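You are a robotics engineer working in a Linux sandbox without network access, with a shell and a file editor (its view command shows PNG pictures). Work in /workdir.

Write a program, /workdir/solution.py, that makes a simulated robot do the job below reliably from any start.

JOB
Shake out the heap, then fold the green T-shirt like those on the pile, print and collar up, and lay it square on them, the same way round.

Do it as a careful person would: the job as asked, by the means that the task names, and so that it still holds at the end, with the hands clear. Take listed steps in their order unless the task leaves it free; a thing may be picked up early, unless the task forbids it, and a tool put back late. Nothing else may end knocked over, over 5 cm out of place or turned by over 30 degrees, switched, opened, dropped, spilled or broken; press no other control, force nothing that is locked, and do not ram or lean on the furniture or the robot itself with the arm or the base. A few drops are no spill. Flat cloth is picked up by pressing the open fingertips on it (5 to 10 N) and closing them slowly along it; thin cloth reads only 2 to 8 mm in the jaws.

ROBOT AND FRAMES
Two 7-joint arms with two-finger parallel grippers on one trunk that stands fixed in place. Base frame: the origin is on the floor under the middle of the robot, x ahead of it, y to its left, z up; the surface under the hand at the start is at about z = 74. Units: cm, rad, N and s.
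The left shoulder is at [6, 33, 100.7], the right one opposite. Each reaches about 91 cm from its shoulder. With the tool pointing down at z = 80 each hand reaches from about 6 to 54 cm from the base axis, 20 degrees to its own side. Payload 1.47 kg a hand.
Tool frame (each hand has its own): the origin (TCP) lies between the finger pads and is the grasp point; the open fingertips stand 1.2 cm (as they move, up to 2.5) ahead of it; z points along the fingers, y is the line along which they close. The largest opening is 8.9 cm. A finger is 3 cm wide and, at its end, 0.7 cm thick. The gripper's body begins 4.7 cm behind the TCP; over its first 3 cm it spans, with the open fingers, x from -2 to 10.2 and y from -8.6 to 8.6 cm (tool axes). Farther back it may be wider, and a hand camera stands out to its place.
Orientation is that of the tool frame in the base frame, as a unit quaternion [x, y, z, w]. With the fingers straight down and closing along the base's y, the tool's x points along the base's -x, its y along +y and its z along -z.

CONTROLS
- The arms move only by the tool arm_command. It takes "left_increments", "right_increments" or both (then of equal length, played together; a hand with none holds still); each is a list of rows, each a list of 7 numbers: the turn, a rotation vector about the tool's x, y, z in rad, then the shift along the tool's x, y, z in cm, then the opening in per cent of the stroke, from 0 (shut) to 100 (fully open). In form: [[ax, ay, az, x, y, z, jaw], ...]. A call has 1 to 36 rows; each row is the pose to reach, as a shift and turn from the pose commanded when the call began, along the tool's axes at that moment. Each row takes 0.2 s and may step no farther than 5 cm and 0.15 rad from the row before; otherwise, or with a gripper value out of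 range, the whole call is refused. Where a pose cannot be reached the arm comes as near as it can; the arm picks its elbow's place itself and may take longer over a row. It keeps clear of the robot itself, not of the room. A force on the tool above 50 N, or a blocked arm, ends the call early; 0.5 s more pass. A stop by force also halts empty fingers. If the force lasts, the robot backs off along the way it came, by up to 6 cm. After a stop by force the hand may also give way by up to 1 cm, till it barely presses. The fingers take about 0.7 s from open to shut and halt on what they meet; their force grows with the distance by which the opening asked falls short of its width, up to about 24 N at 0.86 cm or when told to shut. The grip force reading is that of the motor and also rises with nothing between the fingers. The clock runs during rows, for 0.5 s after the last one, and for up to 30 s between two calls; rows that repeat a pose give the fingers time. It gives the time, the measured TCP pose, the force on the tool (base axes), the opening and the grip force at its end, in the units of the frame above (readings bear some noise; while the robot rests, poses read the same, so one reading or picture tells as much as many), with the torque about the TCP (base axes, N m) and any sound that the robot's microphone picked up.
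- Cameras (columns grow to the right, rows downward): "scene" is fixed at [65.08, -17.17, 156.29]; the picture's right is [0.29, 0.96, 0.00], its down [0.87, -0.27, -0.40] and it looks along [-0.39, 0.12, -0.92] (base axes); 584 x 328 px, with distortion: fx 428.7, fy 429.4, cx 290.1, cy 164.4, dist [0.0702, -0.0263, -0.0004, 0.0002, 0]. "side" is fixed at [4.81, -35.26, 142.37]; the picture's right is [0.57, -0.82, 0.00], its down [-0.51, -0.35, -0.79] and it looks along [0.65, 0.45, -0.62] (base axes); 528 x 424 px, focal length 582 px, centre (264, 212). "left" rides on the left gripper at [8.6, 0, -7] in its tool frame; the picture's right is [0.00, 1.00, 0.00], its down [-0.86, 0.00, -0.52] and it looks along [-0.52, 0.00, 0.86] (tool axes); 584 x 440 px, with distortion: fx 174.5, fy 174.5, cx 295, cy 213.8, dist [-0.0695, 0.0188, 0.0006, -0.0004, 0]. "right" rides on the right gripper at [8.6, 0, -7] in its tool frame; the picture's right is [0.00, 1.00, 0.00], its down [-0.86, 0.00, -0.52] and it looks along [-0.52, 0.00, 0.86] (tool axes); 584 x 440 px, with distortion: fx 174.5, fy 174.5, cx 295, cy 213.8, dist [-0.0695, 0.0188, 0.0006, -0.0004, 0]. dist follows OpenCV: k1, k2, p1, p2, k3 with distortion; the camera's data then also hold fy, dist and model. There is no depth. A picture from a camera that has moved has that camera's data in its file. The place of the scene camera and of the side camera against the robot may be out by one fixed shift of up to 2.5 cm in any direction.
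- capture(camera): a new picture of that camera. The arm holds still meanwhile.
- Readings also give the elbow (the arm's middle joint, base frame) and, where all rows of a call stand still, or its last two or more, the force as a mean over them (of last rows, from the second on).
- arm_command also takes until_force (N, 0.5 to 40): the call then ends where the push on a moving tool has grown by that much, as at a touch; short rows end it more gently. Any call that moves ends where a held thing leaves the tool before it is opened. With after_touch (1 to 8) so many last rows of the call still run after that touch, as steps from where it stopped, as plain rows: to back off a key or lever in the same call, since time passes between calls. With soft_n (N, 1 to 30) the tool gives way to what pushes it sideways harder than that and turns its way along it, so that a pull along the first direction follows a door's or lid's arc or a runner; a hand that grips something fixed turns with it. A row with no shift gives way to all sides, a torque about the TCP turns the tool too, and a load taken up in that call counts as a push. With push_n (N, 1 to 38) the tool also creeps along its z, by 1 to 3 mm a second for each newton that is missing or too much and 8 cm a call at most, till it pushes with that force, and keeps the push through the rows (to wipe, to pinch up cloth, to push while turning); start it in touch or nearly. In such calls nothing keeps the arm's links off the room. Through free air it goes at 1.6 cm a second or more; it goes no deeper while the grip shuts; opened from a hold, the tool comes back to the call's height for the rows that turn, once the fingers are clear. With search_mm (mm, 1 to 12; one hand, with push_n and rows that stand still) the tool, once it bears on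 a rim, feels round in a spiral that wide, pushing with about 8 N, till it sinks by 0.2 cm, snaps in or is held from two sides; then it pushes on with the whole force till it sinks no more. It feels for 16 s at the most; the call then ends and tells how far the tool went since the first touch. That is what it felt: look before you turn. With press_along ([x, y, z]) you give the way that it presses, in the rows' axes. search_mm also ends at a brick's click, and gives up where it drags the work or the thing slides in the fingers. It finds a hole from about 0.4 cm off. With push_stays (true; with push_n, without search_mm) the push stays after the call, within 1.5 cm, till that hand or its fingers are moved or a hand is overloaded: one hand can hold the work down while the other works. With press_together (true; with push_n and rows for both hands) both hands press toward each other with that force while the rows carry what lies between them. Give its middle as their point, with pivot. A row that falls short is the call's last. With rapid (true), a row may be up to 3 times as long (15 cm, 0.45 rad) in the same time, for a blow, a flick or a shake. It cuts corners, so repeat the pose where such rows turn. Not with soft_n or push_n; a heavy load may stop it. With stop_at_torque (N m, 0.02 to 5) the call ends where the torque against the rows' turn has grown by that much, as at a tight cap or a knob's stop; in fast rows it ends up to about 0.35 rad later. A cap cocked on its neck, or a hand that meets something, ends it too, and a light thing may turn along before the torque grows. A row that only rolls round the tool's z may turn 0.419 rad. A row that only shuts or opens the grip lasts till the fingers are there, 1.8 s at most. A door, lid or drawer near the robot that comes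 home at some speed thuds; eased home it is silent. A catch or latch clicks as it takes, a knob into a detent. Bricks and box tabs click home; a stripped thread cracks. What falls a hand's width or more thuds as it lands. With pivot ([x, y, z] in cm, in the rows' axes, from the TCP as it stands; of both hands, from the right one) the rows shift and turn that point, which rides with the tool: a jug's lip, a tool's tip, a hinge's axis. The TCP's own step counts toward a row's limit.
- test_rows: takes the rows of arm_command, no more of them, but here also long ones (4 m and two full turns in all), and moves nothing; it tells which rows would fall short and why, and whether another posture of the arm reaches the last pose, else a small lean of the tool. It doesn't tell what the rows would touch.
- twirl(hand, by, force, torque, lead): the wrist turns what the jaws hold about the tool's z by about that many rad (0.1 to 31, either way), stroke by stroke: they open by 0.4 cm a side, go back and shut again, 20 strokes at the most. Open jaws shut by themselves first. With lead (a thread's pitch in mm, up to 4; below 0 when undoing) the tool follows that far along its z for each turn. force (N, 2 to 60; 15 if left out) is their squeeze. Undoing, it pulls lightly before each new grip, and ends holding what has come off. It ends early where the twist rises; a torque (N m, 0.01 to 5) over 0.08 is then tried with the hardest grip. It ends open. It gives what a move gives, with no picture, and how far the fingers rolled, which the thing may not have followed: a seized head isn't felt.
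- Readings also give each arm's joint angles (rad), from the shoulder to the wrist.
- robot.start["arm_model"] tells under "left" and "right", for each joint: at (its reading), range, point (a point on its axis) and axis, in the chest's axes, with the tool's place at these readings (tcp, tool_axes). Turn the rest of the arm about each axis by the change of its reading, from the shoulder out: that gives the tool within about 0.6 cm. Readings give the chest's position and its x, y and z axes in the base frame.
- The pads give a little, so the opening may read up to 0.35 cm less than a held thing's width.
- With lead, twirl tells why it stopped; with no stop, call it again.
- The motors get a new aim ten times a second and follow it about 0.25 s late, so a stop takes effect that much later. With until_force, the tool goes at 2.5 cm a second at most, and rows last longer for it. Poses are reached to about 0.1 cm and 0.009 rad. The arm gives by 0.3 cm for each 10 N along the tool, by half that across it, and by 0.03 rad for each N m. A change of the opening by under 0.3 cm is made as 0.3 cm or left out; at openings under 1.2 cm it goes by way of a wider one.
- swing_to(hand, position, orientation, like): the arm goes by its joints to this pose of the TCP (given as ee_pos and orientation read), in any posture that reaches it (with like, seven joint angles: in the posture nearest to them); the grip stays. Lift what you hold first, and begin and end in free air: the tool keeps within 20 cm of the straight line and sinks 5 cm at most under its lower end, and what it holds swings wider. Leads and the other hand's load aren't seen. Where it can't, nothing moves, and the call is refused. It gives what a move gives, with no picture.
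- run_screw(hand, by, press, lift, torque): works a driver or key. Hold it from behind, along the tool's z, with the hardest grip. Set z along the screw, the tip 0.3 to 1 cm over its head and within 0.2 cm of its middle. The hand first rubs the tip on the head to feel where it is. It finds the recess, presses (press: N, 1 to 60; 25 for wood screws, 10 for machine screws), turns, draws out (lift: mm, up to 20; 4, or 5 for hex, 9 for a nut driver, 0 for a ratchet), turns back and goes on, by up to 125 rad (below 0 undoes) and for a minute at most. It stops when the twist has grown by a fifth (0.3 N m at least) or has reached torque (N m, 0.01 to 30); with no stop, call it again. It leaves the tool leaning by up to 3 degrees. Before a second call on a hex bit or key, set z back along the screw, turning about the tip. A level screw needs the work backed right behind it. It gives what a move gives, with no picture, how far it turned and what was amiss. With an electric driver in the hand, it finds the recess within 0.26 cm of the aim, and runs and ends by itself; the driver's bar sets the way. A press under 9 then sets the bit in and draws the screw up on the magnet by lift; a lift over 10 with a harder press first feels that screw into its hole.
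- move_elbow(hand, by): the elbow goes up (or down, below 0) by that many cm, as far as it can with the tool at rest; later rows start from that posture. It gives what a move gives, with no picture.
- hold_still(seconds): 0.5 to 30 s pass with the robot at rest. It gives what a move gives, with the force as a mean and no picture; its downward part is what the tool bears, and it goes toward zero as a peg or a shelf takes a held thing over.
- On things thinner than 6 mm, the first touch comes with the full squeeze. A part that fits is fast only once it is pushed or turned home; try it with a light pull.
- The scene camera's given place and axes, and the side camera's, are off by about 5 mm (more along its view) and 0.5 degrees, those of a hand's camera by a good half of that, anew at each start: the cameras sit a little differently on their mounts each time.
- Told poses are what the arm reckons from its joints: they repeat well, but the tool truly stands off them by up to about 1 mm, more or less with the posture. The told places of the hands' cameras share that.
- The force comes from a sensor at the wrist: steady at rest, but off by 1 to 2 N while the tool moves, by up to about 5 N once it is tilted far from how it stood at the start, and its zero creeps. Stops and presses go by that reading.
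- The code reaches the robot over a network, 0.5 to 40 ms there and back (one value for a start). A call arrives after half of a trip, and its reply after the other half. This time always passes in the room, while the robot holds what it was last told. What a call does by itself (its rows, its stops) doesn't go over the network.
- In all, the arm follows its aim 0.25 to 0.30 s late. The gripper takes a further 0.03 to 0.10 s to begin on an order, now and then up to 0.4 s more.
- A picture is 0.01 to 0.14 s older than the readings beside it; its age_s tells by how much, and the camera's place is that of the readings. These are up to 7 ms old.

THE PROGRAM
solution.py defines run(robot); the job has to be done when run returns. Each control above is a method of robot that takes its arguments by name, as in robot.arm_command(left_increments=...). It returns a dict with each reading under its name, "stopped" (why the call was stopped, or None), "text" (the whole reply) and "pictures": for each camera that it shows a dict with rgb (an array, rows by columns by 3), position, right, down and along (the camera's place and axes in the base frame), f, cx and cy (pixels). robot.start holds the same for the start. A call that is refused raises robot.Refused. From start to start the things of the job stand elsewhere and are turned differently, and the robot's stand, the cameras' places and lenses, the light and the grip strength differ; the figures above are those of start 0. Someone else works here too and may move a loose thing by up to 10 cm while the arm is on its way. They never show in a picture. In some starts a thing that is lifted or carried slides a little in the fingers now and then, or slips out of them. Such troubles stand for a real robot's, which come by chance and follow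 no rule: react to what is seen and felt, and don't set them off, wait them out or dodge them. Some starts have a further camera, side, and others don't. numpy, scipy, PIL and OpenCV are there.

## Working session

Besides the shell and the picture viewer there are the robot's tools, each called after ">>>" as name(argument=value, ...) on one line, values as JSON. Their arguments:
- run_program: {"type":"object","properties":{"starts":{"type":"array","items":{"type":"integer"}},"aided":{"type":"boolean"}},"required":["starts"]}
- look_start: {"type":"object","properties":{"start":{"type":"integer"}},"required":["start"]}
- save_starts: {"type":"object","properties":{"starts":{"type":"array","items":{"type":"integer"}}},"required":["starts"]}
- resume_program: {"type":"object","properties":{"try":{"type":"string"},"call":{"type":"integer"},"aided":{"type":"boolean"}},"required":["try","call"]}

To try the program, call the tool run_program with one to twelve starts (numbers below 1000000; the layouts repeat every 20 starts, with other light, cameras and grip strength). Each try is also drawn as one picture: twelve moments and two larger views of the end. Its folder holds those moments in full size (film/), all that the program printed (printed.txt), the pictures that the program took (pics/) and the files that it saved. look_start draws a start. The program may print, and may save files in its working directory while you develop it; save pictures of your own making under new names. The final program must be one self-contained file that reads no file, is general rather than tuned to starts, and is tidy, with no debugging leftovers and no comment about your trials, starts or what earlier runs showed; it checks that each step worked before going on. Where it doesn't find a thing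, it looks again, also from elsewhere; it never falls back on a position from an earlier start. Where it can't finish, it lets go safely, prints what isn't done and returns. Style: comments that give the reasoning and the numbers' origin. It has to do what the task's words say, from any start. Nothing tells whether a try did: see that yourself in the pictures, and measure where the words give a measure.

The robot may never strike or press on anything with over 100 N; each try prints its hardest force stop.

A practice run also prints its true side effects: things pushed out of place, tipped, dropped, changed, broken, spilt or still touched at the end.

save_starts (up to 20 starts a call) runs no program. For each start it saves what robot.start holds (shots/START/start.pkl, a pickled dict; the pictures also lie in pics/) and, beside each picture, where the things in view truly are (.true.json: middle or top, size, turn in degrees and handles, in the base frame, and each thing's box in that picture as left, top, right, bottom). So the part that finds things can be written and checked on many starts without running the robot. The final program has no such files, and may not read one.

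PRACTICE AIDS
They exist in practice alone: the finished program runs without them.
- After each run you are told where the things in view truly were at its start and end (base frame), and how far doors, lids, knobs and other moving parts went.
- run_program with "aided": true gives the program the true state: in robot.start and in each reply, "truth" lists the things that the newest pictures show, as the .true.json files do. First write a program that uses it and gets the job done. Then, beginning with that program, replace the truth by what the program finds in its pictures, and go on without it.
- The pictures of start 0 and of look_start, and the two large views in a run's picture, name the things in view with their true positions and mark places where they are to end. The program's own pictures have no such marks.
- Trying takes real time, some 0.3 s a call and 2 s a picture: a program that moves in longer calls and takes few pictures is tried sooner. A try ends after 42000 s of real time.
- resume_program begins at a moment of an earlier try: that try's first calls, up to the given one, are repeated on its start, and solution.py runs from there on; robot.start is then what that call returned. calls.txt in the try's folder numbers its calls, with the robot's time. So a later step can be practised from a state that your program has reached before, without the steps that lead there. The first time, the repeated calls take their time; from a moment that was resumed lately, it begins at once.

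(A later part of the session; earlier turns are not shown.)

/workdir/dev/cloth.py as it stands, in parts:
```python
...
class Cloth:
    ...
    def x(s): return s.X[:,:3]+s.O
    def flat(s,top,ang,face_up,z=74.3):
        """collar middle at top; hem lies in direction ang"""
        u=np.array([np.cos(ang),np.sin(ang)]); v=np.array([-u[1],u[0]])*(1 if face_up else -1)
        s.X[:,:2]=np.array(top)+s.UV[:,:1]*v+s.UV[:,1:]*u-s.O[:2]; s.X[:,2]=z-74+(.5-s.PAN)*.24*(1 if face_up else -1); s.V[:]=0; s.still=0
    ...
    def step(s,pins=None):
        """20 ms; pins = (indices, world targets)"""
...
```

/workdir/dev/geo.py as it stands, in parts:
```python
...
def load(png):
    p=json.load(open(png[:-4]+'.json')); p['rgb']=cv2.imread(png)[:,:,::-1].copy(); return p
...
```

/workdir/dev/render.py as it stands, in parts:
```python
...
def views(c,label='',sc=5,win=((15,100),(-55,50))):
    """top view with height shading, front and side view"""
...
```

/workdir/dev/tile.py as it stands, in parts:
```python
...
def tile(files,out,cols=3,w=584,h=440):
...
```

```bash
cd /workdir; cat dev/explib.py; cat dev/geo.py; cat dev/orth.py; cat solution.py | head -200
```

```text
import time, json, numpy as np
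from scipy.spatial.transform import Rotation as Rot
HANDS=('left','right')
def down(yaw=0,pitch=0,az=0):
    """tool down, turned by yaw, then tilted by pitch toward azimuth az"""
    ax=np.array([np.sin(np.radians(az)),-np.cos(np.radians(az)),0])
    return Rot.from_rotvec(ax*np.radians(pitch))*Rot.from_euler('z',yaw,degrees=True)*Rot.from_quat([0,1,0,0])
class Bot:
    def __init__(s, robot):
        s.r=robot; s.last=robot.start; s.f=open('log.txt','w'); s.T0=time.time()
        s.jaw={h:(s.last[h+'_grip_width'] if s.last[h+'_grip_force']<8 else 0.) for h in HANDS}
        s.truth=None; s.note(s.last)
    def log(s,*a): print(*a,file=s.f,flush=True)
    def note(s,r):
        for t in r.get('truth') or []:
            if t['name']=='green t-shirt': s.truth=t
    def pose(s,h): return np.array(s.last[h+'_ee_pos'],float), Rot.from_quat(s.last[h+'_orientation'])
    def go(s, *legs, **kw):
        """legs: dict(left=(p,R,jaw cm), right=..., step=cm per row, n=least rows)"""
        hs=[h for h in HANDS if any(h in l for l in legs)]
        cur={h:(*s.pose(h),s.jaw[h]) for h in hs}; track={h:[] for h in hs}
        for l in legs:
            n=l.get('n',1); nx={}
            for h in hs:
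                p0,R0,j0=cur[h]; p,R,j=l.get(h,(None,None,None))
                nx[h]=(p0 if p is None else np.array(p,float), R0 if R is None else R, j0 if j is None else j)
                n=max(n,int(np.ceil(np.linalg.norm(nx[h][0]-p0)/l.get('step',4.7))),int(np.ceil((R0.inv()*nx[h][1]).magnitude()/l.get('turn',0.14))))
            for h in hs:
                (p0,R0,j0),(p,R,j)=cur[h],nx[h]; rv=(R0.inv()*R).as_rotvec()
                for t in np.arange(1,n+1)/n: track[h].append((p0+(p-p0)*t,R0*Rot.from_rotvec(rv*t),j0+(j-j0)*t))
            cur=nx
        N=len(track[hs[0]])
        for a in range(0,N,36):
            rows={}
            for h in hs:
                p0,R0=s.pose(h)
                rows[h+'_increments']=[[*map(float,(R0.inv()*R).as_rotvec()),*map(float,R0.inv().apply(p-p0)),float(np.clip(j/8.9*100,0,100))] for p,R,j in track[h][a:a+36]]
                s.jaw[h]=track[h][a:a+36][-1][2]
            t0=time.time(); tb=s.last['t']; L=s.last=s.r.arm_command(**rows,**kw)
            s.log('go rows',min(36,N-a),kw,'real %.0f'%(time.time()-t0),'t',L['t'],'dt %.1f'%(L['t']-tb),'STOP '+str(L['stopped']) if L['stopped'] else '',
                  *['\n     %s %s F%s w%s g%s q%s'%(h,L[h+'_ee_pos'],L[h+'_ft_force'],L[h+'_grip_width'],L[h+'_grip_force'],L[h+'_joint angles']) for h in hs],
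                  *['\n     !! '+x for x in L['text'].split('\n') if ': [' not in x and not x.startswith(('t:','left_','right_','stopped'))])
            if L['stopped']: break
        return s.last
    def cap(s,*cs):
        for c in cs:
            if c not in s.r.start['pictures'] and c=='side': continue
            r=s.r.capture(camera=c); s.note(r)
        t=s.truth; s.log('cap',cs,t and {k:t[k] for k in ('centre','own_corners','neck','lies_open','top_z')}); return r
import numpy as np, cv2, json, pickle
def project(p, P):
    P=np.asarray(P,float); d=P-np.asarray(p['position'])
    x=d@np.asarray(p['right']); y=d@np.asarray(p['down']); z=d@np.asarray(p['along'])
    zz=np.maximum(z,1e-3); a=x/zz; b=y/zz
    k=p.get('dist'); ok=z>1
    if k is not None:
        k1,k2,p1,p2,k3=k; r2=a*a+b*b
        ok&=r2<(6.5 if p['f']<250 else 1.3)
        s=1+k1*r2+k2*r2**2+k3*r2**3
        a,b=a*s+2*p1*a*b+p2*(r2+2*a*a), b*s+p1*(r2+2*b*b)+2*p2*a*b
    u=p['f']*a+p['cx']; v=p.get('fy',p['f'])*b+p['cy']
    return np.stack([np.where(ok,u,-1e4),np.where(ok,v,-1e4)],-1)
def ortho(p,z=74,x=(10,95),y=(-90,60),s=6):
    X,Y=np.meshgrid(x[1]-(np.arange(int((x[1]-x[0])*s))+.5)/s, y[1]-(np.arange(int((y[1]-y[0])*s))+.5)/s,indexing='ij')
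    uv=project(p,np.stack([X,Y,np.full_like(X,z)],-1)).astype(np.float32)
    return cv2.remap(p['rgb'],uv[...,0],uv[...,1],cv2.INTER_CUBIC)
def grid(im,x=(10,95),y=(-90,60),s=6):
    im=im.copy()
    for v in range(int(np.ceil(x[0]/10))*10,int(x[1])+1,10):
        r=int((x[1]-v)*s); ov=im.copy(); cv2.line(ov,(0,r),(im.shape[1],r),(255,255,0),1); im=cv2.addWeighted(ov,.35,im,.65,0); cv2.putText(im,str(v),(2,r-2),0,.4,(255,255,0),1)
    for v in range(int(np.ceil(y[0]/10))*10,int(y[1])+1,10):
        c=int((y[1]-v)*s); ov=im.copy(); cv2.line(ov,(c,0),(c,im.shape[0]),(255,255,0),1); im=cv2.addWeighted(ov,.35,im,.65,0); cv2.putText(im,str(v),(c+2,12),0,.4,(255,255,0),1)
    return im
def load(png):
    p=json.load(open(png[:-4]+'.json')); p['rgb']=cv2.imread(png)[:,:,::-1].copy(); return p
def save(name,rgb): cv2.imwrite(name,rgb[:,:,::-1])
import sys; sys.path.insert(0,'/workdir/dev')
from geo import *; from tile import tile
k=dict(x=(15,100),y=(-60,45),s=6); ims=[]
for f in sys.argv[2:]:
    im=grid(ortho(load(f),74.4,**k),**k); im=np.clip(im.astype(float)*1.25,0,255).astype(np.uint8)[:,:,::-1].copy()
    cv2.putText(im,f.replace('runs/','').replace('/pics',''),(30,30),0,.5,(0,255,255),1); ims.append(im)
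tile(ims,'view/t.jpg',int(sys.argv[1]),630,510)
import time, json, numpy as np
from scipy.spatial.transform import Rotation as Rot
HANDS=('left','right')
def down(yaw=0,pitch=0,az=0):
    """tool down, turned by yaw, then tilted by pitch toward azimuth az"""
    ax=np.array([np.sin(np.radians(az)),-np.cos(np.radians(az)),0])
    return Rot.from_rotvec(ax*np.radians(pitch))*Rot.from_euler('z',yaw,degrees=True)*Rot.from_quat([0,1,0,0])
class Bot:
    def __init__(s, robot):
        s.r=robot; s.last=robot.start; s.f=open('log.txt','w'); s.T0=time.time()
        s.jaw={h:(s.last[h+'_grip_width'] if s.last[h+'_grip_force']<8 else 0.) for h in HANDS}
        s.truth=None; s.note(s.last)
    def log(s,*a): print(*a,file=s.f,flush=True)
    def note(s,r):
        for t in r.get('truth') or []:
            if t['name']=='green t-shirt': s.truth=t
    def pose(s,h): return np.array(s.last[h+'_ee_pos'],float), Rot.from_quat(s.last[h+'_orientation'])
    def go(s, *legs, **kw):
        """legs: dict(left=(p,R,jaw cm), right=..., step=cm per row, n=least rows)"""
        hs=[h for h in HANDS if any(h in l for l in legs)]
        cur={h:(*s.pose(h),s.jaw[h]) for h in hs}; track={h:[] for h in hs}
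        for l in legs:
            n=l.get('n',1); nx={}
            for h in hs:
                p0,R0,j0=cur[h]; p,R,j=l.get(h,(None,None,None))
                nx[h]=(p0 if p is None else np.array(p,float), R0 if R is None else R, j0 if j is None else j)
                n=max(n,int(np.ceil(np.linalg.norm(nx[h][0]-p0)/l.get('step',4.7))),int(np.ceil((R0.inv()*nx[h][1]).magnitude()/l.get('turn',0.14))))
            for h in hs:
                (p0,R0,j0),(p,R,j)=cur[h],nx[h]; rv=(R0.inv()*R).as_rotvec()
                for t in np.arange(1,n+1)/n: track[h].append((p0+(p-p0)*t,R0*Rot.from_rotvec(rv*t),j0+(j-j0)*t))
            cur=nx
        N=len(track[hs[0]])
        for a in range(0,N,36):
            rows={}
            for h in hs:
                p0,R0=s.pose(h)
                rows[h+'_increments']=[[*map(float,(R0.inv()*R).as_rotvec()),*map(float,R0.inv().apply(p-p0)),float(np.clip(j/8.9*100,0,100))] for p,R,j in track[h][a:a+36]]
                s.jaw[h]=track[h][a:a+36][-1][2]
            t0=time.time(); tb=s.last['t']; L=s.last=s.r.arm_command(**rows,**kw)
            s.log('go rows',min(36,N-a),kw,'real %.0f'%(time.time()-t0),'t',L['t'],'dt %.1f'%(L['t']-tb),'STOP '+str(L['stopped']) if L['stopped'] else '',
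                  *['\n     %s %s F%s w%s g%s q%s'%(h,L[h+'_ee_pos'],L[h+'_ft_force'],L[h+'_grip_width'],L[h+'_grip_force'],L[h+'_joint angles']) for h in hs],
                  *['\n     !! '+x for x in L['text'].split('\n') if ': [' not in x and not x.startswith(('t:','left_','right_','stopped'))])
            if L['stopped']: break
        return s.last
    def cap(s,*cs):
        for c in cs:
            if c not in s.r.start['pictures'] and c=='side': continue
            r=s.r.capture(camera=c); s.note(r)
        t=s.truth; s.log('cap',cs,t and {k:t[k] for k in ('centre','own_corners','neck','lies_open','top_z')}); return r

def tip(w): return float(np.interp(w,[0,2,3,4,5,6,7,8.9],[2.47,2.56,2.54,2.47,2.35,2.15,1.9,1.24]))
def unit(v): v=np.array(v,float); return v/np.linalg.norm(v)
SG={'left':1,'right':-1}; OTHER={'left':'right','right':'left'}
FAST=dict(step=9,turn=.3)
def yaw_for(h,d):
    y=np.degrees(np.arctan2(d[1],d[0]))-90
    return (y+35)%180-35 if h=='left' else (y+145)%180-145
def pinch(b,T,w=6,z=74.5,f=7,n=5):
    """T: hand -> (xy, closing direction)"""
    b.go(dict({h:([*p[:2],max(z+8,84)],down(yaw_for(h,d)),w) for h,(p,d) in T.items()},**FAST),
         dict({h:([*p[:2],z+tip(w)+1],None,None) for h,(p,d) in T.items()},n=2),dict({h:([*p[:2],z+tip(w)],None,None) for h,(p,d) in T.items()}),rapid=True)
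    b.go(dict({h:(None,None,None) for h in T},n=2),dict({h:(None,None,0) for h in T},n=n),push_n=f)
    for h in T:
        if b.last[h+'_grip_width']>1.6: b.go({h:(None,None,0),'n':1})
    b.cap(*T,'scene')
def C(b): return np.array(b.truth['own_corners'])
def lift1(b,h):
    o=OTHER[h]; p=b.pose(h)[0]
    b.go({h:([p[0],p[1],100],None,None),o:([32,SG[o]*38,112],down(0,35,SG[h]*50),None),**FAST},{h:([50,-8+4*(h=='left'),164],down(0,98,-SG[h]*30),None),**FAST},{h:(None,None,None),'n':2},rapid=True)
    b.cap(o,'scene','side')
    c=C(b); k=int(np.argmin(c[:,2])); return k,np.linalg.norm(b.pose(h)[0]-c[k])
def laytip(b,h,L,amount=32):
    o=OTHER[h]
    if h=='right':
        b.go({h:([50,-3,74+L+1],None,None),**FAST},{h:([46,-3-amount,74+L-amount-3],down(0,60,0),None),o:([42,12,108],down(0,0),None),'step':7,'turn':.3},rapid=True)
    else:
        b.go({h:([50,-25,min(74+L+1,156)],down(0,90,-50),None),**FAST},{h:([46,-25+amount,74+L-amount-3],down(0,60,-20),None),o:([42,-36,108],down(0,0),None),'step':7,'turn':.3},rapid=True)
    b.cap(o,'scene','side')
def taketip(b,o,k,w=6):
    c=C(b)[k]; d=unit(np.array(b.truth['centre'][:2])-c[:2])
    pinch(b,{o:(c[:2]+2*d,d)},w=w,z=74.9)
def lookdown(b):
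    b.go(dict({h:(None,None,6) for h in HANDS},n=1),dict({h:(b.pose(h)[0]+[0,0,8],None,None) for h in HANDS},n=2),
         dict(left=([42,10,120],down(0,8),8.9),right=([42,-34,120],down(0,8),8.9),**FAST),rapid=True)
    b.cap('left','right','scene','side')
def stretch_lay(b,D,H,y0=-44,x1=82):
    hold=lambda x,z,p:dict(left=([x,y0+D,z],down(90,p),None),right=([x,y0,z],down(-90,p),None))
    p=b.pose('left')[0]; q=b.pose('right')[0]
    b.go(dict(left=(p+[0,0,12*(p[2]<90)],None,None),right=(q+[0,0,12*(q[2]<90)],None,None),**FAST),dict(hold(42,76+H,50),**FAST),dict(hold(x1-H+6,76+H,50),n=3),rapid=True)
    b.cap('scene','side','left','right')
    b.go(dict(hold(x1-H+6,73+H,50)),dict(hold(x1,81,25),step=5.5,turn=.3),rapid=True)
    b.cap('scene','side')
def shoulders(b,shake=True):
    c=C(b); n=np.array(b.truth['neck']); S=[]
    for k in (2,3):
        p=(n+(c[k]-n)*0.47)[:2]; d=unit((c[k]-n)[:2]); d=np.array([-d[1],d[0]])
        if d@(np.array(b.truth['centre'][:2])-p)<0: d=-d
        S.append((p+1.0*d,d))
    S.sort(key=lambda s:-s[0][1]); b.log('shoulders',S)
    pinch(b,dict(left=S[0],right=S[1]))
    D=np.linalg.norm(S[0][0]-S[1][0])
    hold=lambda x,z,p:dict(left=([x,-18+D/2,z],down(90,p),None),right=([x,-18-D/2,z],down(-90,p),None))
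    b.go(dict({h:(b.pose(h)[0]+[0,0,14],None,None) for h in HANDS},**FAST),dict(hold(45,147,65),**FAST),dict(hold(45,147,65),n=2),rapid=True)
    b.cap('scene','side')
    if shake:
        b.go(*[dict(hold(45,z,65),step=14) for z in (137,150,137,150,147)],dict(hold(45,147,65),n=2),rapid=True); b.cap('scene','side')
    return hold
def run(robot):
    b=Bot(robot); k=int(round(robot.start['left_ee_pos'][0]*100)); lane={3796:1,3780:2,3756:3,3772:4,4377:5,3748:6}[k]
    c=C(b); ctr=np.array(b.truth['centre'])
    b.go(dict(left=([35,35,110],down(),None),right=([38,-34,105],down(),None),**FAST),rapid=True)
    if lane in (1,2,3,6):
        d=unit(ctr[:2]-c[2,:2]); pinch(b,{'right':(c[2,:2]+2*d,d)},w={1:6,2:5,3:6,6:7}[lane],z=75.5)
        k,L=lift1(b,'right'); b.log('hang',k,L)
        if lane==6:
            L2=np.linalg.norm(b.pose('right')[0]-C(b)[3]); laytip(b,'right',L,40); taketip(b,'left',3); stretch_lay(b,min(L2,84)-4,60,x1=80); lookdown(b)
            hold=shoulders(b); b.go(dict(hold(72,140,70),**FAST),dict(hold(72,140,70),n=2),dict(hold(28,96,20),step=5.5,turn=.3),dict(hold(28,79,0),step=5.5,turn=.3),rapid=True); lookdown(b); return
        laytip(b,'right',L); taketip(b,'left',k,w={1:6,2:5,3:4}[lane]); stretch_lay(b,L-{1:2,2:5,3:3}[lane],54)
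        if lane==1:
            b.go(dict(left=(None,None,6)),dict(left=(b.pose('left')[0]+[0,0,10],None,None)),dict(left=([42,10,118],down(0,8),None),**FAST),rapid=True); b.cap('left','scene','side')
            D=np.linalg.norm(C(b)[3]-b.pose('right')[0]); taketip(b,'left',3); stretch_lay(b,D-4,58,x1=86); lookdown(b); return
        lookdown(b); hold=shoulders(b,shake=lane==3)
        if lane==2: b.go(dict(hold(28,143,65),**FAST),dict(hold(28,143,65),n=2),dict(hold(86,80,35),step=5.5,turn=.3),rapid=True)
        else: b.go(dict(hold(30,132,55),**FAST),dict(hold(30,132,55),n=2),dict(hold(72,78,0),step=5.5,turn=.3),rapid=True)
        lookdown(b)
        if lane==3:
            c=C(b); n=np.array(b.truth['neck'])[:2]; u=unit((c[0]+c[1])[:2]/2-n); v=np.array([u[1],-u[0]]); W=np.linalg.norm((c[0]-c[1])[:2]); b.log('W',W)
            W=np.clip(W,42,52); e=n+28*u-v*(W/2-1.5); pinch(b,{'right':(e,v)}); f=W/2-1.5-13.5
            b.go(*[dict(right=([*(e+v*f*(1-np.cos(a))),77+f*np.sin(a)*.9],None,None)) for a in np.linspace(0,np.pi,9)[1:]]); b.cap('scene','side','left'); lookdown(b)
    elif lane==4:
        b.go(dict(right=([54,-8,95],down(),4),**FAST),dict(right=([54,-8,88],None,None)),dict(right=([54,-8,87.9],None,0),n=3),rapid=True); b.cap('side','right')
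        k,L=lift1(b,'right'); b.log('hang',k,L); laytip(b,'right',L,28); taketip(b,'left',k)
        b.go(dict(right=(None,None,8.9)),dict(right=(b.pose('right')[0]+[-5,0,5],None,None)))
        k,L=lift1(b,'left'); b.log('hang',k,L); laytip(b,'left',L); taketip(b,'right',k); stretch_lay(b,L-3,54); lookdown(b)
    elif lane==5:
        n=np.array(b.truth['neck']); d=unit(ctr[:2]-n[:2]); pinch(b,{'right':(n[:2]+1.5*d,d)},w=5,z=75.5)
        k,L=lift1(b,'right'); b.log('hang',k,L); laytip(b,'right',L,30); taketip(b,'left',k)
        b.go(dict(right=(None,None,8.9)),dict(right=(b.pose('right')[0]+[-5,0,5],None,None)))
        k,L=lift1(b,'left'); b.log('hang',k,L); laytip(b,'left',L); taketip(b,'right',k); stretch_lay(b,L-3,54); lookdown(b)
```

View /workdir/view/t.jpg

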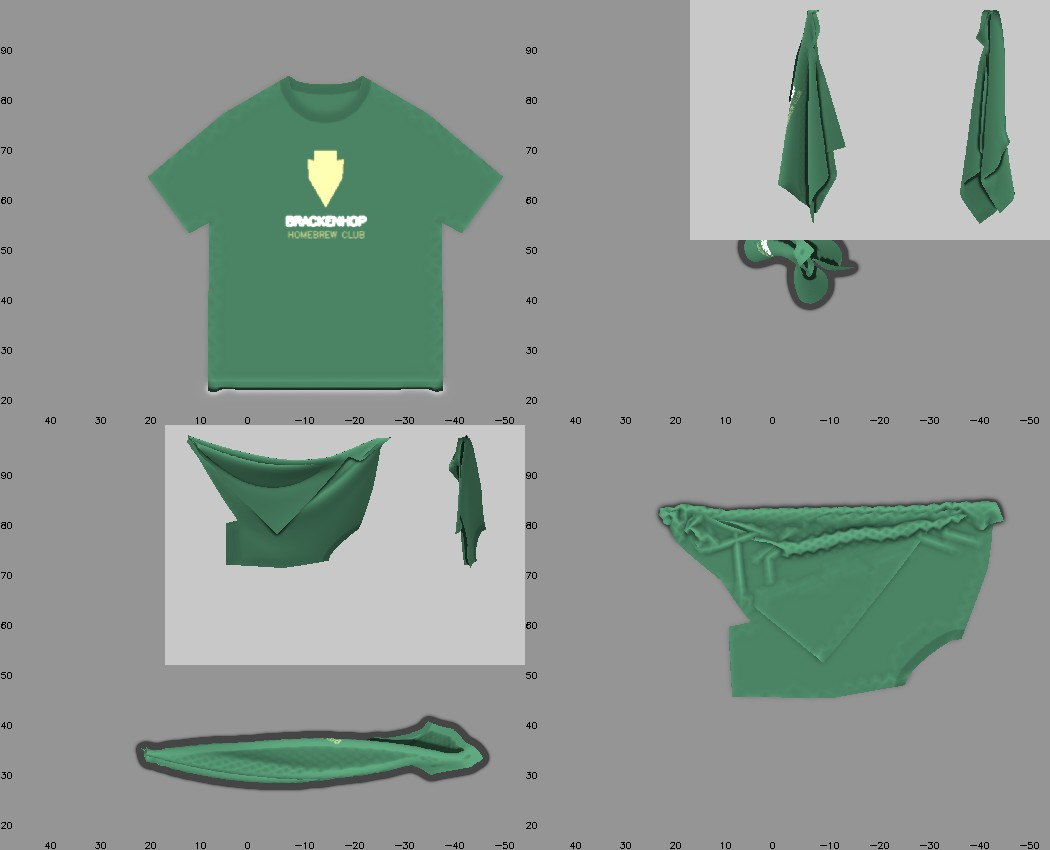

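View /workdir/start0/pics/000_scene.png

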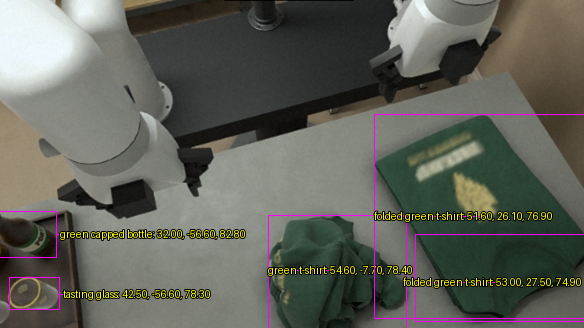

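View /workdir/runs/005_start2/pics/029_left.png

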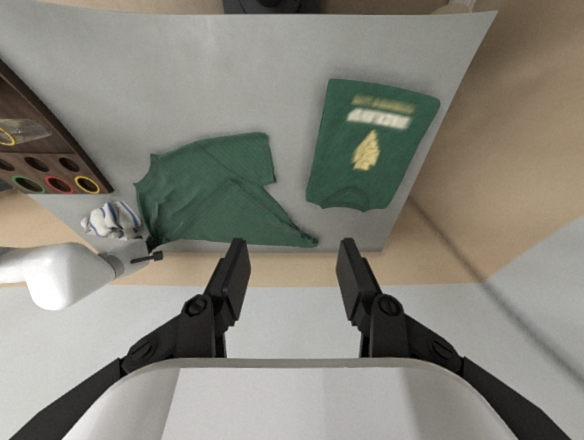

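```bash
cd /workdir; for d in runs/005_*; do echo $d $(ls $d/pics/*.png | sed 's/.*\///;s/.png//' | tr '\n' ' '); done; cat dev/tile.py; cat dev/slog.sh
```

```text
runs/005_start0 000_left 000_right 000_scene 000_side 004_side 005_right 007_left 008_scene 009_side 011_left 012_scene 013_side 017_left 018_scene 022_right 023_scene 024_side 027_right 028_scene 029_side 033_right 034_scene 036_scene 037_side 038_left 039_right 041_scene 042_side 044_left 045_right 046_scene 047_side
runs/005_start1 000_left 000_right 000_scene 000_side 005_right 006_scene 008_left 009_scene 010_side 012_left 013_scene 014_side 018_left 019_scene 023_right 024_scene 025_side 027_right 028_scene 029_side 033_right 034_scene 036_scene 037_side 038_left 039_right 041_scene 042_side 044_left 045_right 046_scene 047_side
runs/005_start2 000_left 000_right 000_scene 000_side 005_right 006_scene 008_left 009_scene 010_side 012_left 013_scene 014_side 018_left 019_scene 021_scene 022_side 023_left 024_right 026_scene 027_side 029_left 030_scene 031_side 035_left 036_scene 038_scene 039_side 040_left 041_right 043_scene 044_side 046_left 047_right 048_scene 049_side
runs/005_start3 000_left 000_right 000_scene 000_side 005_right 006_scene 008_left 009_scene 010_side 012_left 013_scene 014_side 018_left 019_scene 021_scene 022_side 023_left 024_right 026_scene 027_side 029_left 030_right 031_scene 032_side 036_left 037_right 038_scene 040_scene 041_side 045_left 046_right 047_scene 048_side
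runs/005_start5 000_left 000_right 000_scene 000_side 005_right 006_scene 008_left 009_scene 010_side 012_left 013_scene 014_side 018_left 019_scene 021_scene 022_side 023_left 024_right 026_scene 027_side 029_left 030_right 031_scene 032_side 036_left 037_right 038_scene 040_scene 041_side 043_scene 044_side 047_left 048_right 049_scene 050_side 053_right 054_scene 056_scene 057_side 058_left 060_left 061_right 062_scene 063_side
runs/005_start7 000_left 000_right 000_scene 000_side 005_right 006_scene 008_left 009_scene 010_side 012_left 013_scene 014_side 018_left 019_scene 021_scene 022_side 023_left 024_right 026_scene 027_side 029_left 030_right 031_scene 032_side 036_left 037_right 038_scene 040_scene 041_side 043_scene 044_side 047_left 048_right 049_scene 050_side
import sys,cv2,numpy as np,os
def tile(files,out,cols=3,w=584,h=440):
    ims=[]
    for f in files:
        im=cv2.imread(f) if isinstance(f,str) else f
        s=min(w/im.shape[1],h/im.shape[0]); im=cv2.resize(im,None,fx=s,fy=s,interpolation=cv2.INTER_AREA if s<1 else cv2.INTER_CUBIC)
        im=np.pad(im,((0,h-im.shape[0]),(0,w-im.shape[1]),(0,0)))
        if isinstance(f,str): cv2.putText(im,'/'.join(f.split('/')[-3:]).replace('/pics','').replace('.png',''),(4,14),0,.45,(0,255,255),1)
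        ims.append(im)
    while len(ims)%cols: ims.append(np.zeros_like(ims[0]))
    cv2.imwrite(out,np.vstack([np.hstack(ims[i:i+cols]) for i in range(0,len(ims),cols)]),[cv2.IMWRITE_JPEG_QUALITY,90])
if __name__=='__main__':
    c,w,h=map(int,sys.argv[1].split(','))
    tile(sys.argv[2:],'view/t.jpg',c,w,h)
sed -E "s/ q\[.*//; s/\{'rapid': True\}/R/; s/'//g; s/own_corners/oc/; s/, top_z.*//; s/cap \([a-z, ]*\)/cap/; s/centre: \[[^]]*\], //; s/ g[0-9.]+$//; s/, /,/g" $1 | paste -sd' ' | sed 's/ go rows/\ngo/g; s/  */ /g'
```

```bash
cd /workdir; python3 dev/orth.py 3 runs/005_start3/pics/029_left.png runs/005_start5/pics/029_left.png runs/005_start7/pics/029_left.png runs/005_start3/pics/045_left.png runs/005_start5/pics/047_left.png runs/005_start7/pics/047_left.png
```

```text
(no output)
```

View /workdir/view/t.jpg

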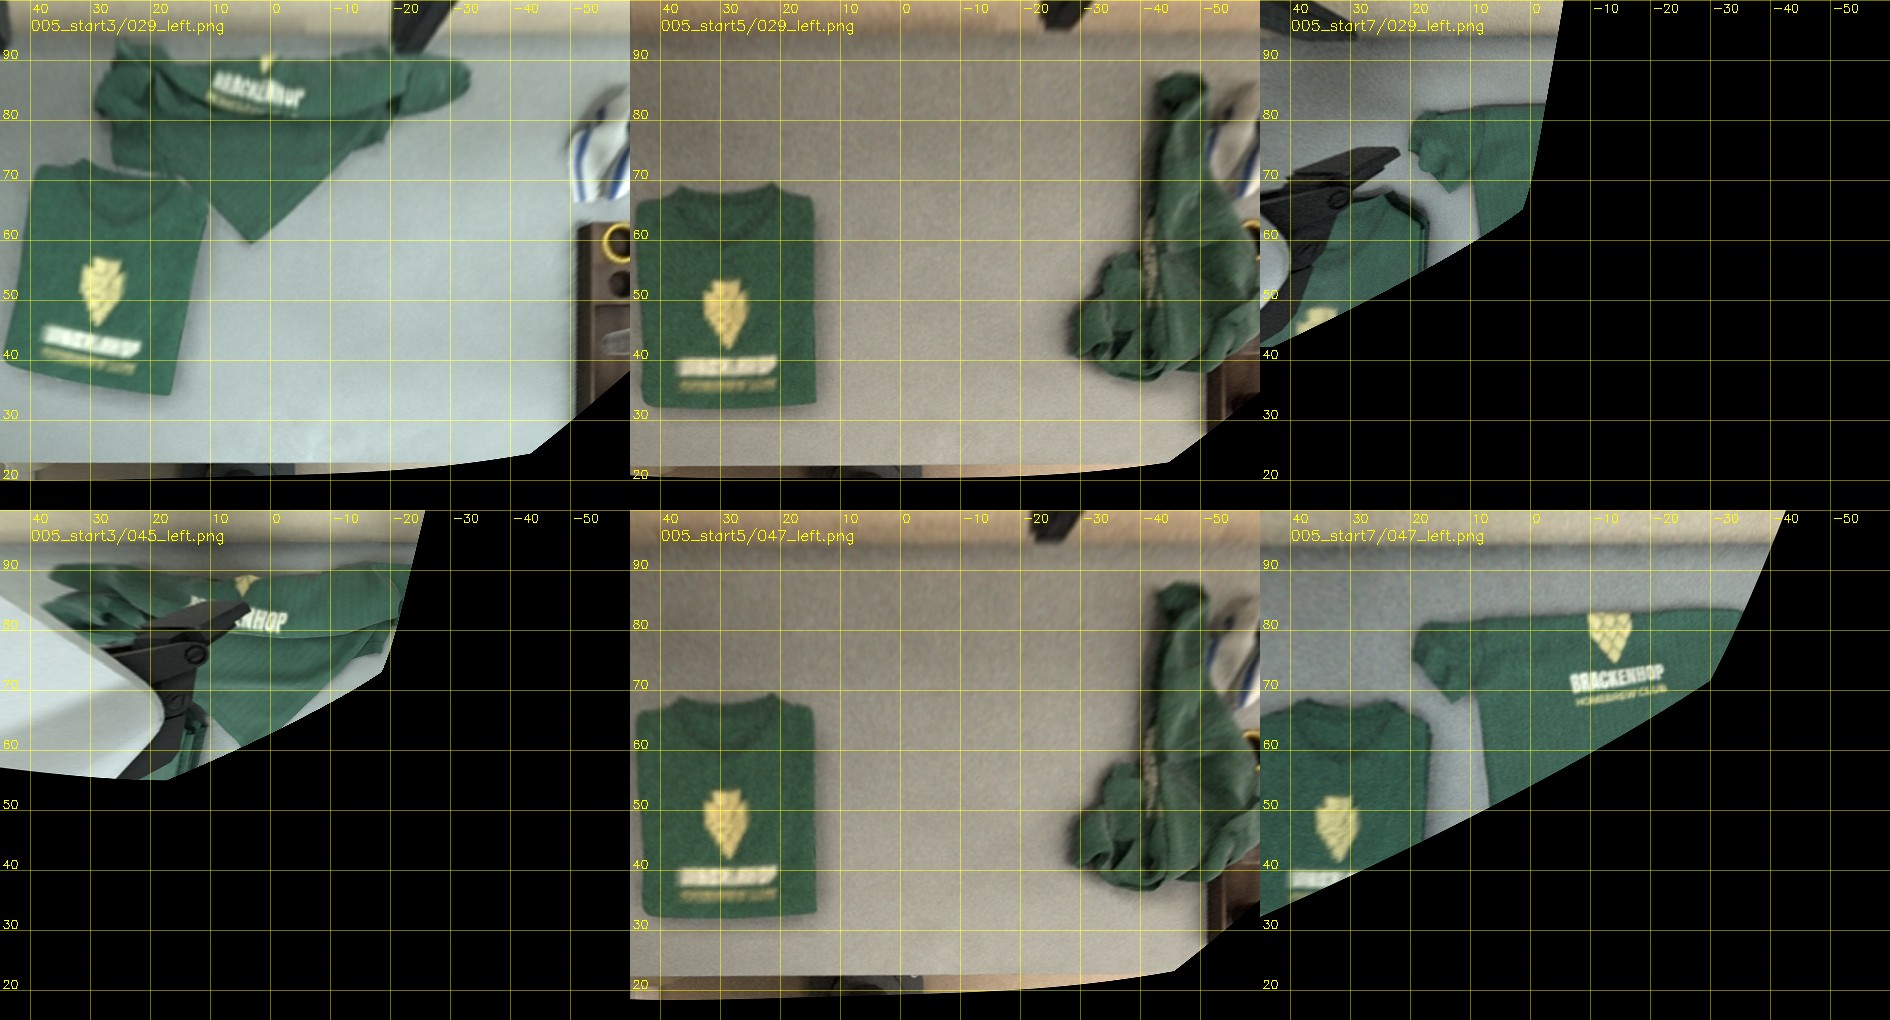

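```bash
cd /workdir/dev; cat > t2.py <<'EOF'
import time,sys,numpy as np
import cloth
from cloth import *; from render import *; from tile import tile
mode=sys.argv[1]
c=Cloth(th=float(sys.argv[2])); c.flat((85,-15),np.pi,True); c.X[:,2]=.3+(.5-c.PAN)*(c.th+.05); ims=[]
if mode=='on':
    cr=cloth.crossings
    def cr2(*a):
        n=cr(*a); a[-1][:]=0; return n
    cloth.crossings=cr2
def run(c,ids,paths,T):
    p0=[c.x[i].copy() for i in ids]; n=int(T/.02); t0=time.time(); L=[]
    for k in range(1,n+1):
        t=k/n; t=t*t*(3-2*t); c.step((np.concatenate(ids),np.vstack([p+(np.array(g)-p.mean(0))*t if g is not None else p for p,g in zip(p0,paths)])) if ids else None)
        if k%10==0: L.append(c.ncross)
    print('%.1f s/s'%((time.time()-t0)/T),c.nc,L)
pat=lambda u,v:np.where(np.linalg.norm(c.UV-[u,v],axis=1)<1.6)[0]
run(c,[],[],.5)
S=pat(34.6,20.5); run(c,[S],[(50,-25,162)],3); run(c,[S],[None],2); ims.append(views(c))
A=pat(-22.6,63); p=c.x[A].mean(0); run(c,[S,A],[(45,-35,150),(45,10,110)],1.5); run(c,[S,A],[(34,-44,128),(34,21,128)],1.5); run(c,[S,A],[None,None],1); ims.append(views(c))
run(c,[S,A],[(82,-44,79),(82,21,79)],3.2); run(c,[],[],1); ims.append(views(c))
tile(ims,'/workdir/view/t%s.jpg'%mode,3,525,425)
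EOF
(python3 t2.py on .16 > /tmp/a; python3 t2.py on2 .3 >/tmp/c)& python3 t2.py off .16 >/tmp/b; sed -i "s/mode=='on'/mode[:2]=='on'/" t2.py; python3 t2.py on3 .3 > /tmp/d; wait; tail -n 9 /tmp/a /tmp/b /tmp/c /tmp/d
```

```text
==> /tmp/a <==
2.1 s/s 9818 [0, 0]
3.0 s/s 2476 [0, 0, 0, 0, 0, 0, 0, 0, 0, 0, 0, 0, 0, 0, 0]
2.4 s/s 2696 [0, 0, 0, 0, 0, 0, 0, 0, 0, 0]
3.6 s/s 2001 [0, 0, 5, 19, 18, 18, 19]
3.2 s/s 2685 [19, 19, 26, 41, 42, 54, 51]
2.5 s/s 2181 [50, 53, 53, 53, 53]
3.2 s/s 11503 [43, 49, 22, 42, 78, 86, 78, 72, 74, 74, 74, 73, 73, 75, 91, 81]
3.0 s/s 12749 [81, 66, 65, 65, 65]

==> /tmp/b <==
2.1 s/s 9818 [0, 0]
3.0 s/s 2476 [0, 0, 0, 0, 0, 0, 0, 0, 0, 0, 0, 0, 0, 0, 0]
2.4 s/s 2696 [0, 0, 0, 0, 0, 0, 0, 0, 0, 0]
3.4 s/s 1465 [0, 0, 0, 0, 0, 34, 40]
2.8 s/s 691 [45, 28, 30, 60, 55, 343, 351]
2.0 s/s 1098 [650, 727, 844, 859, 696]
3.1 s/s 3583 [879, 857, 866, 863, 830, 833, 842, 820, 843, 793, 791, 3034, 5186, 5831, 6989, 7458]
4.8 s/s 2426 [10137, 10844, 10747, 10473, 11426]

==> /tmp/c <==
2.2 s/s 9663 [0, 0]
3.1 s/s 2912 [0, 0, 0, 0, 0, 0, 0, 0, 0, 0, 0, 0, 0, 0, 0]
2.0 s/s 2674 [0, 0, 0, 0, 0, 0, 0, 0, 0, 0]
3.2 s/s 1389 [0, 0, 0, 0, 0, 0, 0]
2.6 s/s 2081 [0, 0, 0, 0, 0, 0, 0]
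2.0 s/s 2514 [0, 0, 0, 0, 0]
2.9 s/s 10194 [0, 0, 0, 0, 0, 10, 12, 12, 10, 10, 10, 10, 0, 0, 0, 0]
3.4 s/s 13280 [0, 0, 0, 0, 0]

==> /tmp/d <==
2.3 s/s 9663 [0, 0]
3.1 s/s 2912 [0, 0, 0, 0, 0, 0, 0, 0, 0, 0, 0, 0, 0, 0, 0]
2.1 s/s 2674 [0, 0, 0, 0, 0, 0, 0, 0, 0, 0]
3.2 s/s 1389 [0, 0, 0, 0, 0, 0, 0]
2.6 s/s 2081 [0, 0, 0, 0, 0, 0, 0]
2.1 s/s 2514 [0, 0, 0, 0, 0]
3.0 s/s 10194 [0, 0, 0, 0, 0, 10, 12, 12, 10, 10, 10, 10, 0, 0, 0, 0]
3.4 s/s 13280 [0, 0, 0, 0, 0]
```

```bash
cd /workdir; python3 - <<'EOF'
import pickle,json,glob,numpy as np
s=pickle.load(open('shots/0/start.pkl','rb'))
for k,v in s.items():
    if k=='pictures':
        for c,p in v.items(): print(c,{a:(b.shape if a=='rgb' else b) for a,b in p.items()})
    elif k=='text': print(k,len(v))
    else: print(k,v)
print(glob.glob('shots/0/pics/*'))
for n in range(20):
    T={}
    for f in glob.glob('shots/%d/pics/*.true.json'%n):
        for t in json.load(open(f)): T[t['name'],round(t.get('centre',[0,0,0])[2])]=t
    print(n,[(k[0][:8],t.get('centre'),t.get('yaw')) for k,t in T.items() if 'shirt' in k[0]])
print(T)
EOF
grep -h "top_z" runs/005_start7/log.txt | tail -4; grep -h top_z runs/005_start2/log.txt | tail -6
```

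```text
stopped None
text 696
t 0.0
left_ee_pos [37.72, 10.55, 107.68]
left_orientation [0.0, 1.0, 0.0, -0.001]
left_ft_force [0.0, 0.0, 0.0]
left_torque [0.0, 0.0, 0.0]
left_grip_width 8.88
left_grip_force 0.1
left_joint angles [0.897, -0.314, -0.236, 2.035, -0.073, 1.414, -2.457]
left_elbow [4.29, 36.98, 130.11]
right_ee_pos [42.55, -27.94, 106.16]
right_orientation [0.0, 1.0, 0.0, 0.001]
right_ft_force [0.0, 0.0, 0.0]
right_torque [0.0, 0.0, 0.0]
right_grip_width 8.88
right_grip_force 0.0
right_joint angles [1.492, -0.819, -0.916, 2.094, -0.62, 1.613, -2.407]
right_elbow [8.7, -52.5, 122.99]
chest position [-0.02, 0.0, 100.69]
chest axes [[1.0, 0.0004, 0.0], [-0.0004, 1.0, 0.0], [0.0, 0.0, 1.0]]
scene {'position': array([ 65.08, -17.17, 156.29]), 'right': array([0.2944, 0.9557, 0.    ]), 'down': array([ 0.8744, -0.2694, -0.4035]), 'along': array([-0.3856,  0.1188, -0.915 ]), 'f': 428.7, 'cx': 290.1, 'cy': 164.4, 'fy': 429.4, 'dist': array([ 0.0702, -0.0263, -0.0004,  0.0002,  0.    ]), 'model': 'radial', 'age_s': 0.027, 'rgb': (328, 584, 3)}
right {'position': array([ 33.91, -27.86, 113.17]), 'right': array([-7.e-04,  1.e+00, -1.e-04]), 'down': array([8.555e-01, 6.000e-04, 5.178e-01]), 'along': array([ 5.178e-01,  3.000e-04, -8.555e-01]), 'f': 174.5, 'cx': 295.0, 'cy': 213.8, 'fy': 174.5, 'dist': array([-0.0695,  0.0188,  0.0006, -0.0004,  0.    ]), 'model': 'radial', 'age_s': 0.051, 'rgb': (440, 584, 3)}
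left {'position': array([ 29.09,  10.54, 114.69]), 'right': array([-1.7e-03,  1.0e+00, -1.0e-04]), 'down': array([0.8572, 0.0015, 0.5149]), 'along': array([ 5.149e-01,  8.000e-04, -8.572e-01]), 'f': 174.5, 'cx': 295.0, 'cy': 213.8, 'fy': 174.5, 'dist': array([-0.0695,  0.0188,  0.0006, -0.0004,  0.    ]), 'model': 'radial', 'age_s': 0.034, 'rgb': (440, 584, 3)}
side {'position': array([  4.81, -35.26, 142.37]), 'right': array([ 0.5667, -0.8239,  0.    ]), 'down': array([-0.507 , -0.3487, -0.7882]), 'along': array([ 0.6494,  0.4467, -0.6154]), 'f': 582.5, 'cx': 264.0, 'cy': 212.0, 'age_s': 0.017, 'rgb': (424, 528, 3)}
arm_model {'left': {'at': [0.8964, -0.31346, -0.23544, 2.03523, -0.07261, 1.41354, -2.45742], 'range': [[-3.05433, 3.05433], [-2.02458, 2.05949], [-3.05433, 3.05433], [-0.05236, 3.15905], [-3.05433, 3.05433], [-1.65806, 3.10669], [-3.05433, 3.05433]], 'point': [[6.0, 33.0, 0.0], [6.0, 33.0, 0.0], [0.36, 40.06, 27.87], [4.35, 37.03, 29.45], [31.87, 15.33, 31.67], [31.87, 15.33, 31.67], [37.75, 10.54, 21.96]], 'axis': [[0.0, 0.0, -1.0], [0.7811, 0.6244, 0.0], [0.1926, -0.2409, -0.9513], [0.6211, 0.7804, -0.0719], [-0.7655, 0.6237, 0.1579], [0.6316, 0.7753, -0.0002], [0.0012, -0.0007, 1.0]], 'slides': [False, False, False, False, False, False, False], 'tcp': [37.73, 10.55, 6.98], 'tool_axes': [[-1.0, -0.0004, 0.0012], [-0.0004, 1.0, 0.0007], [-0.0012, 0.0007, -1.0]]}, 'right': {'at': [1.49313, -0.81908, -0.91682, 2.09474, -0.62012, 1.61234, -2.40646], 'range': [[-3.05433, 3.05433], [-2.02458, 2.05949], [-3.05433, 3.05433], [-0.05236, 3.15905], [-3.05433, 3.05433], [-1.65806, 3.10669], [-3.05433, 3.05433]], 'point': [[6.0, -33.0, 0.0], [6.0, -33.0, 0.0], [4.34, -54.34, 20.01], [8.66, -52.49, 22.34], [36.87, -33.07, 30.13], [36.87, -33.07, 30.13], [42.53, -27.97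, 20.44]], 'axis': [[0.0, 0.0, 1.0], [-0.997, 0.0776, 0.0], [-0.0567, -0.7283, 0.6829], [-0.5645, 0.5876, 0.5798], [0.7414, 0.6697, 0.0432], [-0.6703, 0.7421, -0.0011], [0.002, 0.0003, -1.0]], 'slides': [False, False, False, False, False, False, False], 'tcp': [42.56, -27.97, 5.46], 'tool_axes': [[-1.0, 0.0006, -0.002], [0.0006, 1.0, 0.0003], [0.002, 0.0003, -1.0]]}}
['shots/0/pics/000_scene.png', 'shots/0/pics/000_left.json', 'shots/0/pics/000_left.png', 'shots/0/pics/000_side.true.json', 'shots/0/pics/000_scene.json', 'shots/0/pics/000_scene.true.json', 'shots/0/pics/000_right.true.json', 'shots/0/pics/000_right.png', 'shots/0/pics/000_left.true.json', 'shots/0/pics/000_side.json', 'shots/0/pics/000_right.json', 'shots/0/pics/000_side.png']
cap ('left', 'right', 'scene') {'centre': [65.6, -14.6, 74.7], 'own_corners': [[36.4, 2.1, 74.2], [42.5, -40.8, 74.2], [73.7, -45.7, 74.8], [77.0, 18.8, 74.1]], 'neck': [73.3, -14.6, 74.2], 'lies_open': 0.69, 'top_z': 77.2}
cap ('scene', 'side') {'centre': [65.6, -14.6, 74.7], 'own_corners': [[36.4, 2.1, 74.2], [42.5, -40.8, 74.2], [73.7, -45.7, 74.8], [77.0, 18.8, 74.1]], 'neck': [73.3, -14.6, 74.2], 'lies_open': 0.69, 'top_z': 77.2}
cap ('scene', 'side') {'centre': [65.6, -14.6, 74.7], 'own_corners': [[36.4, 2.1, 74.2], [42.5, -40.8, 74.2], [73.7, -45.7, 74.8], [77.0, 18.8, 74.1]], 'neck': [73.3, -14.6, 74.2], 'lies_open': 0.69, 'top_z': 77.2}
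cap ('left', 'right', 'scene', 'side') {'centre': [65.6, -14.6, 74.7], 'own_corners': [[36.4, 2.1, 74.2], [42.5, -40.8, 74.2], [73.7, -45.7, 74.8], [77.0, 18.8, 74.1]], 'neck': [73.3, -14.6, 74.2], 'lies_open': 0.69, 'top_z': 77.2}
cap ('scene', 'side') {'centre': [72.2, -14.0, 75.4], 'own_corners': [[82.7, 21.9, 79.7], [57.8, -7.5, 75.7], [82.9, -44.4, 79.2], [43.6, 0.9, 74.2]], 'neck': [55.7, -34.3, 74.2], 'lies_open': 0.58, 'top_z': 81.6}
cap ('left', 'scene', 'side') {'centre': [72.4, -16.9, 74.8], 'own_corners': [[84.3, 19.0, 76.6], [57.8, -9.5, 75.7], [82.8, -44.5, 79.1], [44.5, 0.0, 74.3]], 'neck': [55.5, -35.9, 74.2], 'lies_open': 0.59, 'top_z': 80.7}
cap ('left', 'scene') {'centre': [71.6, -16.3, 74.8], 'own_corners': [[83.9, 19.6, 76.6], [56.7, -9.0, 75.7], [82.8, -44.5, 79.1], [46.4, -1.2, 74.2]], 'neck': [55.3, -34.9, 74.3], 'lies_open': 0.58, 'top_z': 80.7}
cap ('scene', 'side', 'left', 'right') {'centre': [36.5, -19.1, 114.4], 'own_corners': [[33.3, 2.3, 81.5], [39.7, -44.1, 85.4], [35.4, -44.1, 132.4], [35.9, 10.6, 131.8]], 'neck': [28.5, -19.1, 116.9], 'lies_open': 0.18, 'top_z': 133.6}
cap ('scene', 'side') {'centre': [72.6, -19.1, 75.2], 'own_corners': [[39.4, 2.4, 74.2], [44.8, -45.3, 74.2], [87.0, -44.0, 79.4], [85.9, 10.2, 80.0]], 'neck': [71.5, -19.2, 75.3], 'lies_open': 0.66, 'top_z': 82.3}
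cap ('left', 'right', 'scene', 'side') {'centre': [72.5, -19.2, 74.7], 'own_corners': [[39.4, 2.4, 74.2], [44.8, -45.3, 74.2], [88.6, -47.1, 77.2], [81.8, 13.7, 76.4]], 'neck': [71.3, -19.2, 74.6], 'lies_open': 0.68, 'top_z': 79.1}Traceback (most recent call last):
  File "<stdin>", line 12, in <module>
TypeError: string indices must be integers, not 'str'
```

```bash
cd /workdir; head -c 1200 shots/0/pics/000_left.true.json; python3 - <<'EOF'
import pickle,json,glob,numpy as np
L={}
for n in range(20):
    T={}
    for f in glob.glob('shots/%d/pics/*.true.json'%n):
        j=json.load(open(f)); j=j if isinstance(j,list) else [v for v in j.values() if isinstance(v,list)][0]
        for t in j:
            if 'centre' in t: T[t['name'],round(t['centre'][2])]=t
    P=[t for k,t in T.items() if k[0].startswith('folded') and k[1]>76]; H=[t for k,t in T.items() if k[0]=='green t-shirt']
    print(n,[(t['centre'][:2],t['yaw']) for t in P],H[0]['centre'][:2]); L[n]=[*P[0]['centre'][:2],P[0]['yaw']] if P else None
json.dump(L,open('dev/layouts.json','w'))
EOF
```

```text
{"time_s": 0.0, "things": [{"name": "green t-shirt", "centre": [54.6, -7.7, 78.4], "corners": [[43.7, -0.6, 75.0], [48.3, -15.3, 80.1], [63.7, -14.8, 74.3], [61.2, 6.8, 74.7]], "top_z": 88.4, "own_corners": [[64.0, -6.9, 74.4], [53.6, -9.6, 74.2], [62.7, 4.8, 75.2], [61.5, -13.7, 74.1]], "lies_open": 0.12, "neck": [43.7, -4.6, 74.5], "box": [174, 179, 282, 262]}, {"name": "folded green t-shirt", "centre": [51.6, 26.1, 76.9], "size": [28.6, 37.2, 2.0], "yaw": -82.0, "tilt": 0, "foot_top_z": [76.0, 77.9], "box": [292, 130, 423, 262]}, {"name": "folded green t-shirt", "centre": [53.0, 27.5, 74.9], "size": [28.6, 37.2, 2.0], "yaw": -84.0, "tilt": 0, "foot_top_z": [73.6, 76.2]}, {"name": "green capped bottle", "centre":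 [32.0, -56.6, 82.8], "size": [4.9, 4.9, 16.4], "yaw": -90.0, "tilt": 0, "foot_top_z": [74.6, 91.0], "box": [-68, 109, -9, 144]}, {"name": "tasting glass", "centre": [42.5, -56.6, 78.3], "size": [5.0, 4.8, 7.4], "yaw": -90.0, "tilt": 0, "foot_top_z": [74.6, 82.0], "box": [-60, 166, 38, 200]}]}0 [([51.6, 26.1], -82.0)] [54.6, -7.7]
1 [([44.9, 28.5], -82.0)] [54.6, -7.7]
2 [([51.8, 29.1], -97.0)] [53.0, -3.2]
3 [([53.6, 26.8], -101.0)] [53.0, -3.2]
4 [([47.5, 26.4], -101.0)] [54.6, -7.7]
5 [([50.2, 27.5], -89.0)] [53.0, -3.2]
6 [([47.9, 25.8], -85.0)] [54.6, -7.7]
7 [([50.3, 31.0], -91.0)] [53.0, -3.2]
8 [([45.5, 24.8], -78.0)] [53.0, -3.2]
9 [([49.2, 26.7], -98.0)] [54.6, -7.7]
10 [([48.3, 27.7], -96.0)] [54.6, -7.7]
11 [([46.7, 28.8], -89.0)] [54.6, -7.7]
12 [([49.5, 25.5], -90.0)] [54.6, -7.7]
13 [([52.5, 24.3], -95.0)] [54.6, -7.7]
14 [([52.4, 26.1], -90.0)] [54.6, -7.7]
15 [([47.2, 28.3], -89.0)] [54.6, -7.7]
16 [([55.5, 24.8], -78.0)] [54.6, -7.7]
17 [([46.6, 29.1], -85.0)] [53.0, -3.2]
18 [([50.6, 28.1], -93.0)] [54.6, -7.7]
19 [([52.9, 27.7], -102.0)] [53.0, -3.2]
```

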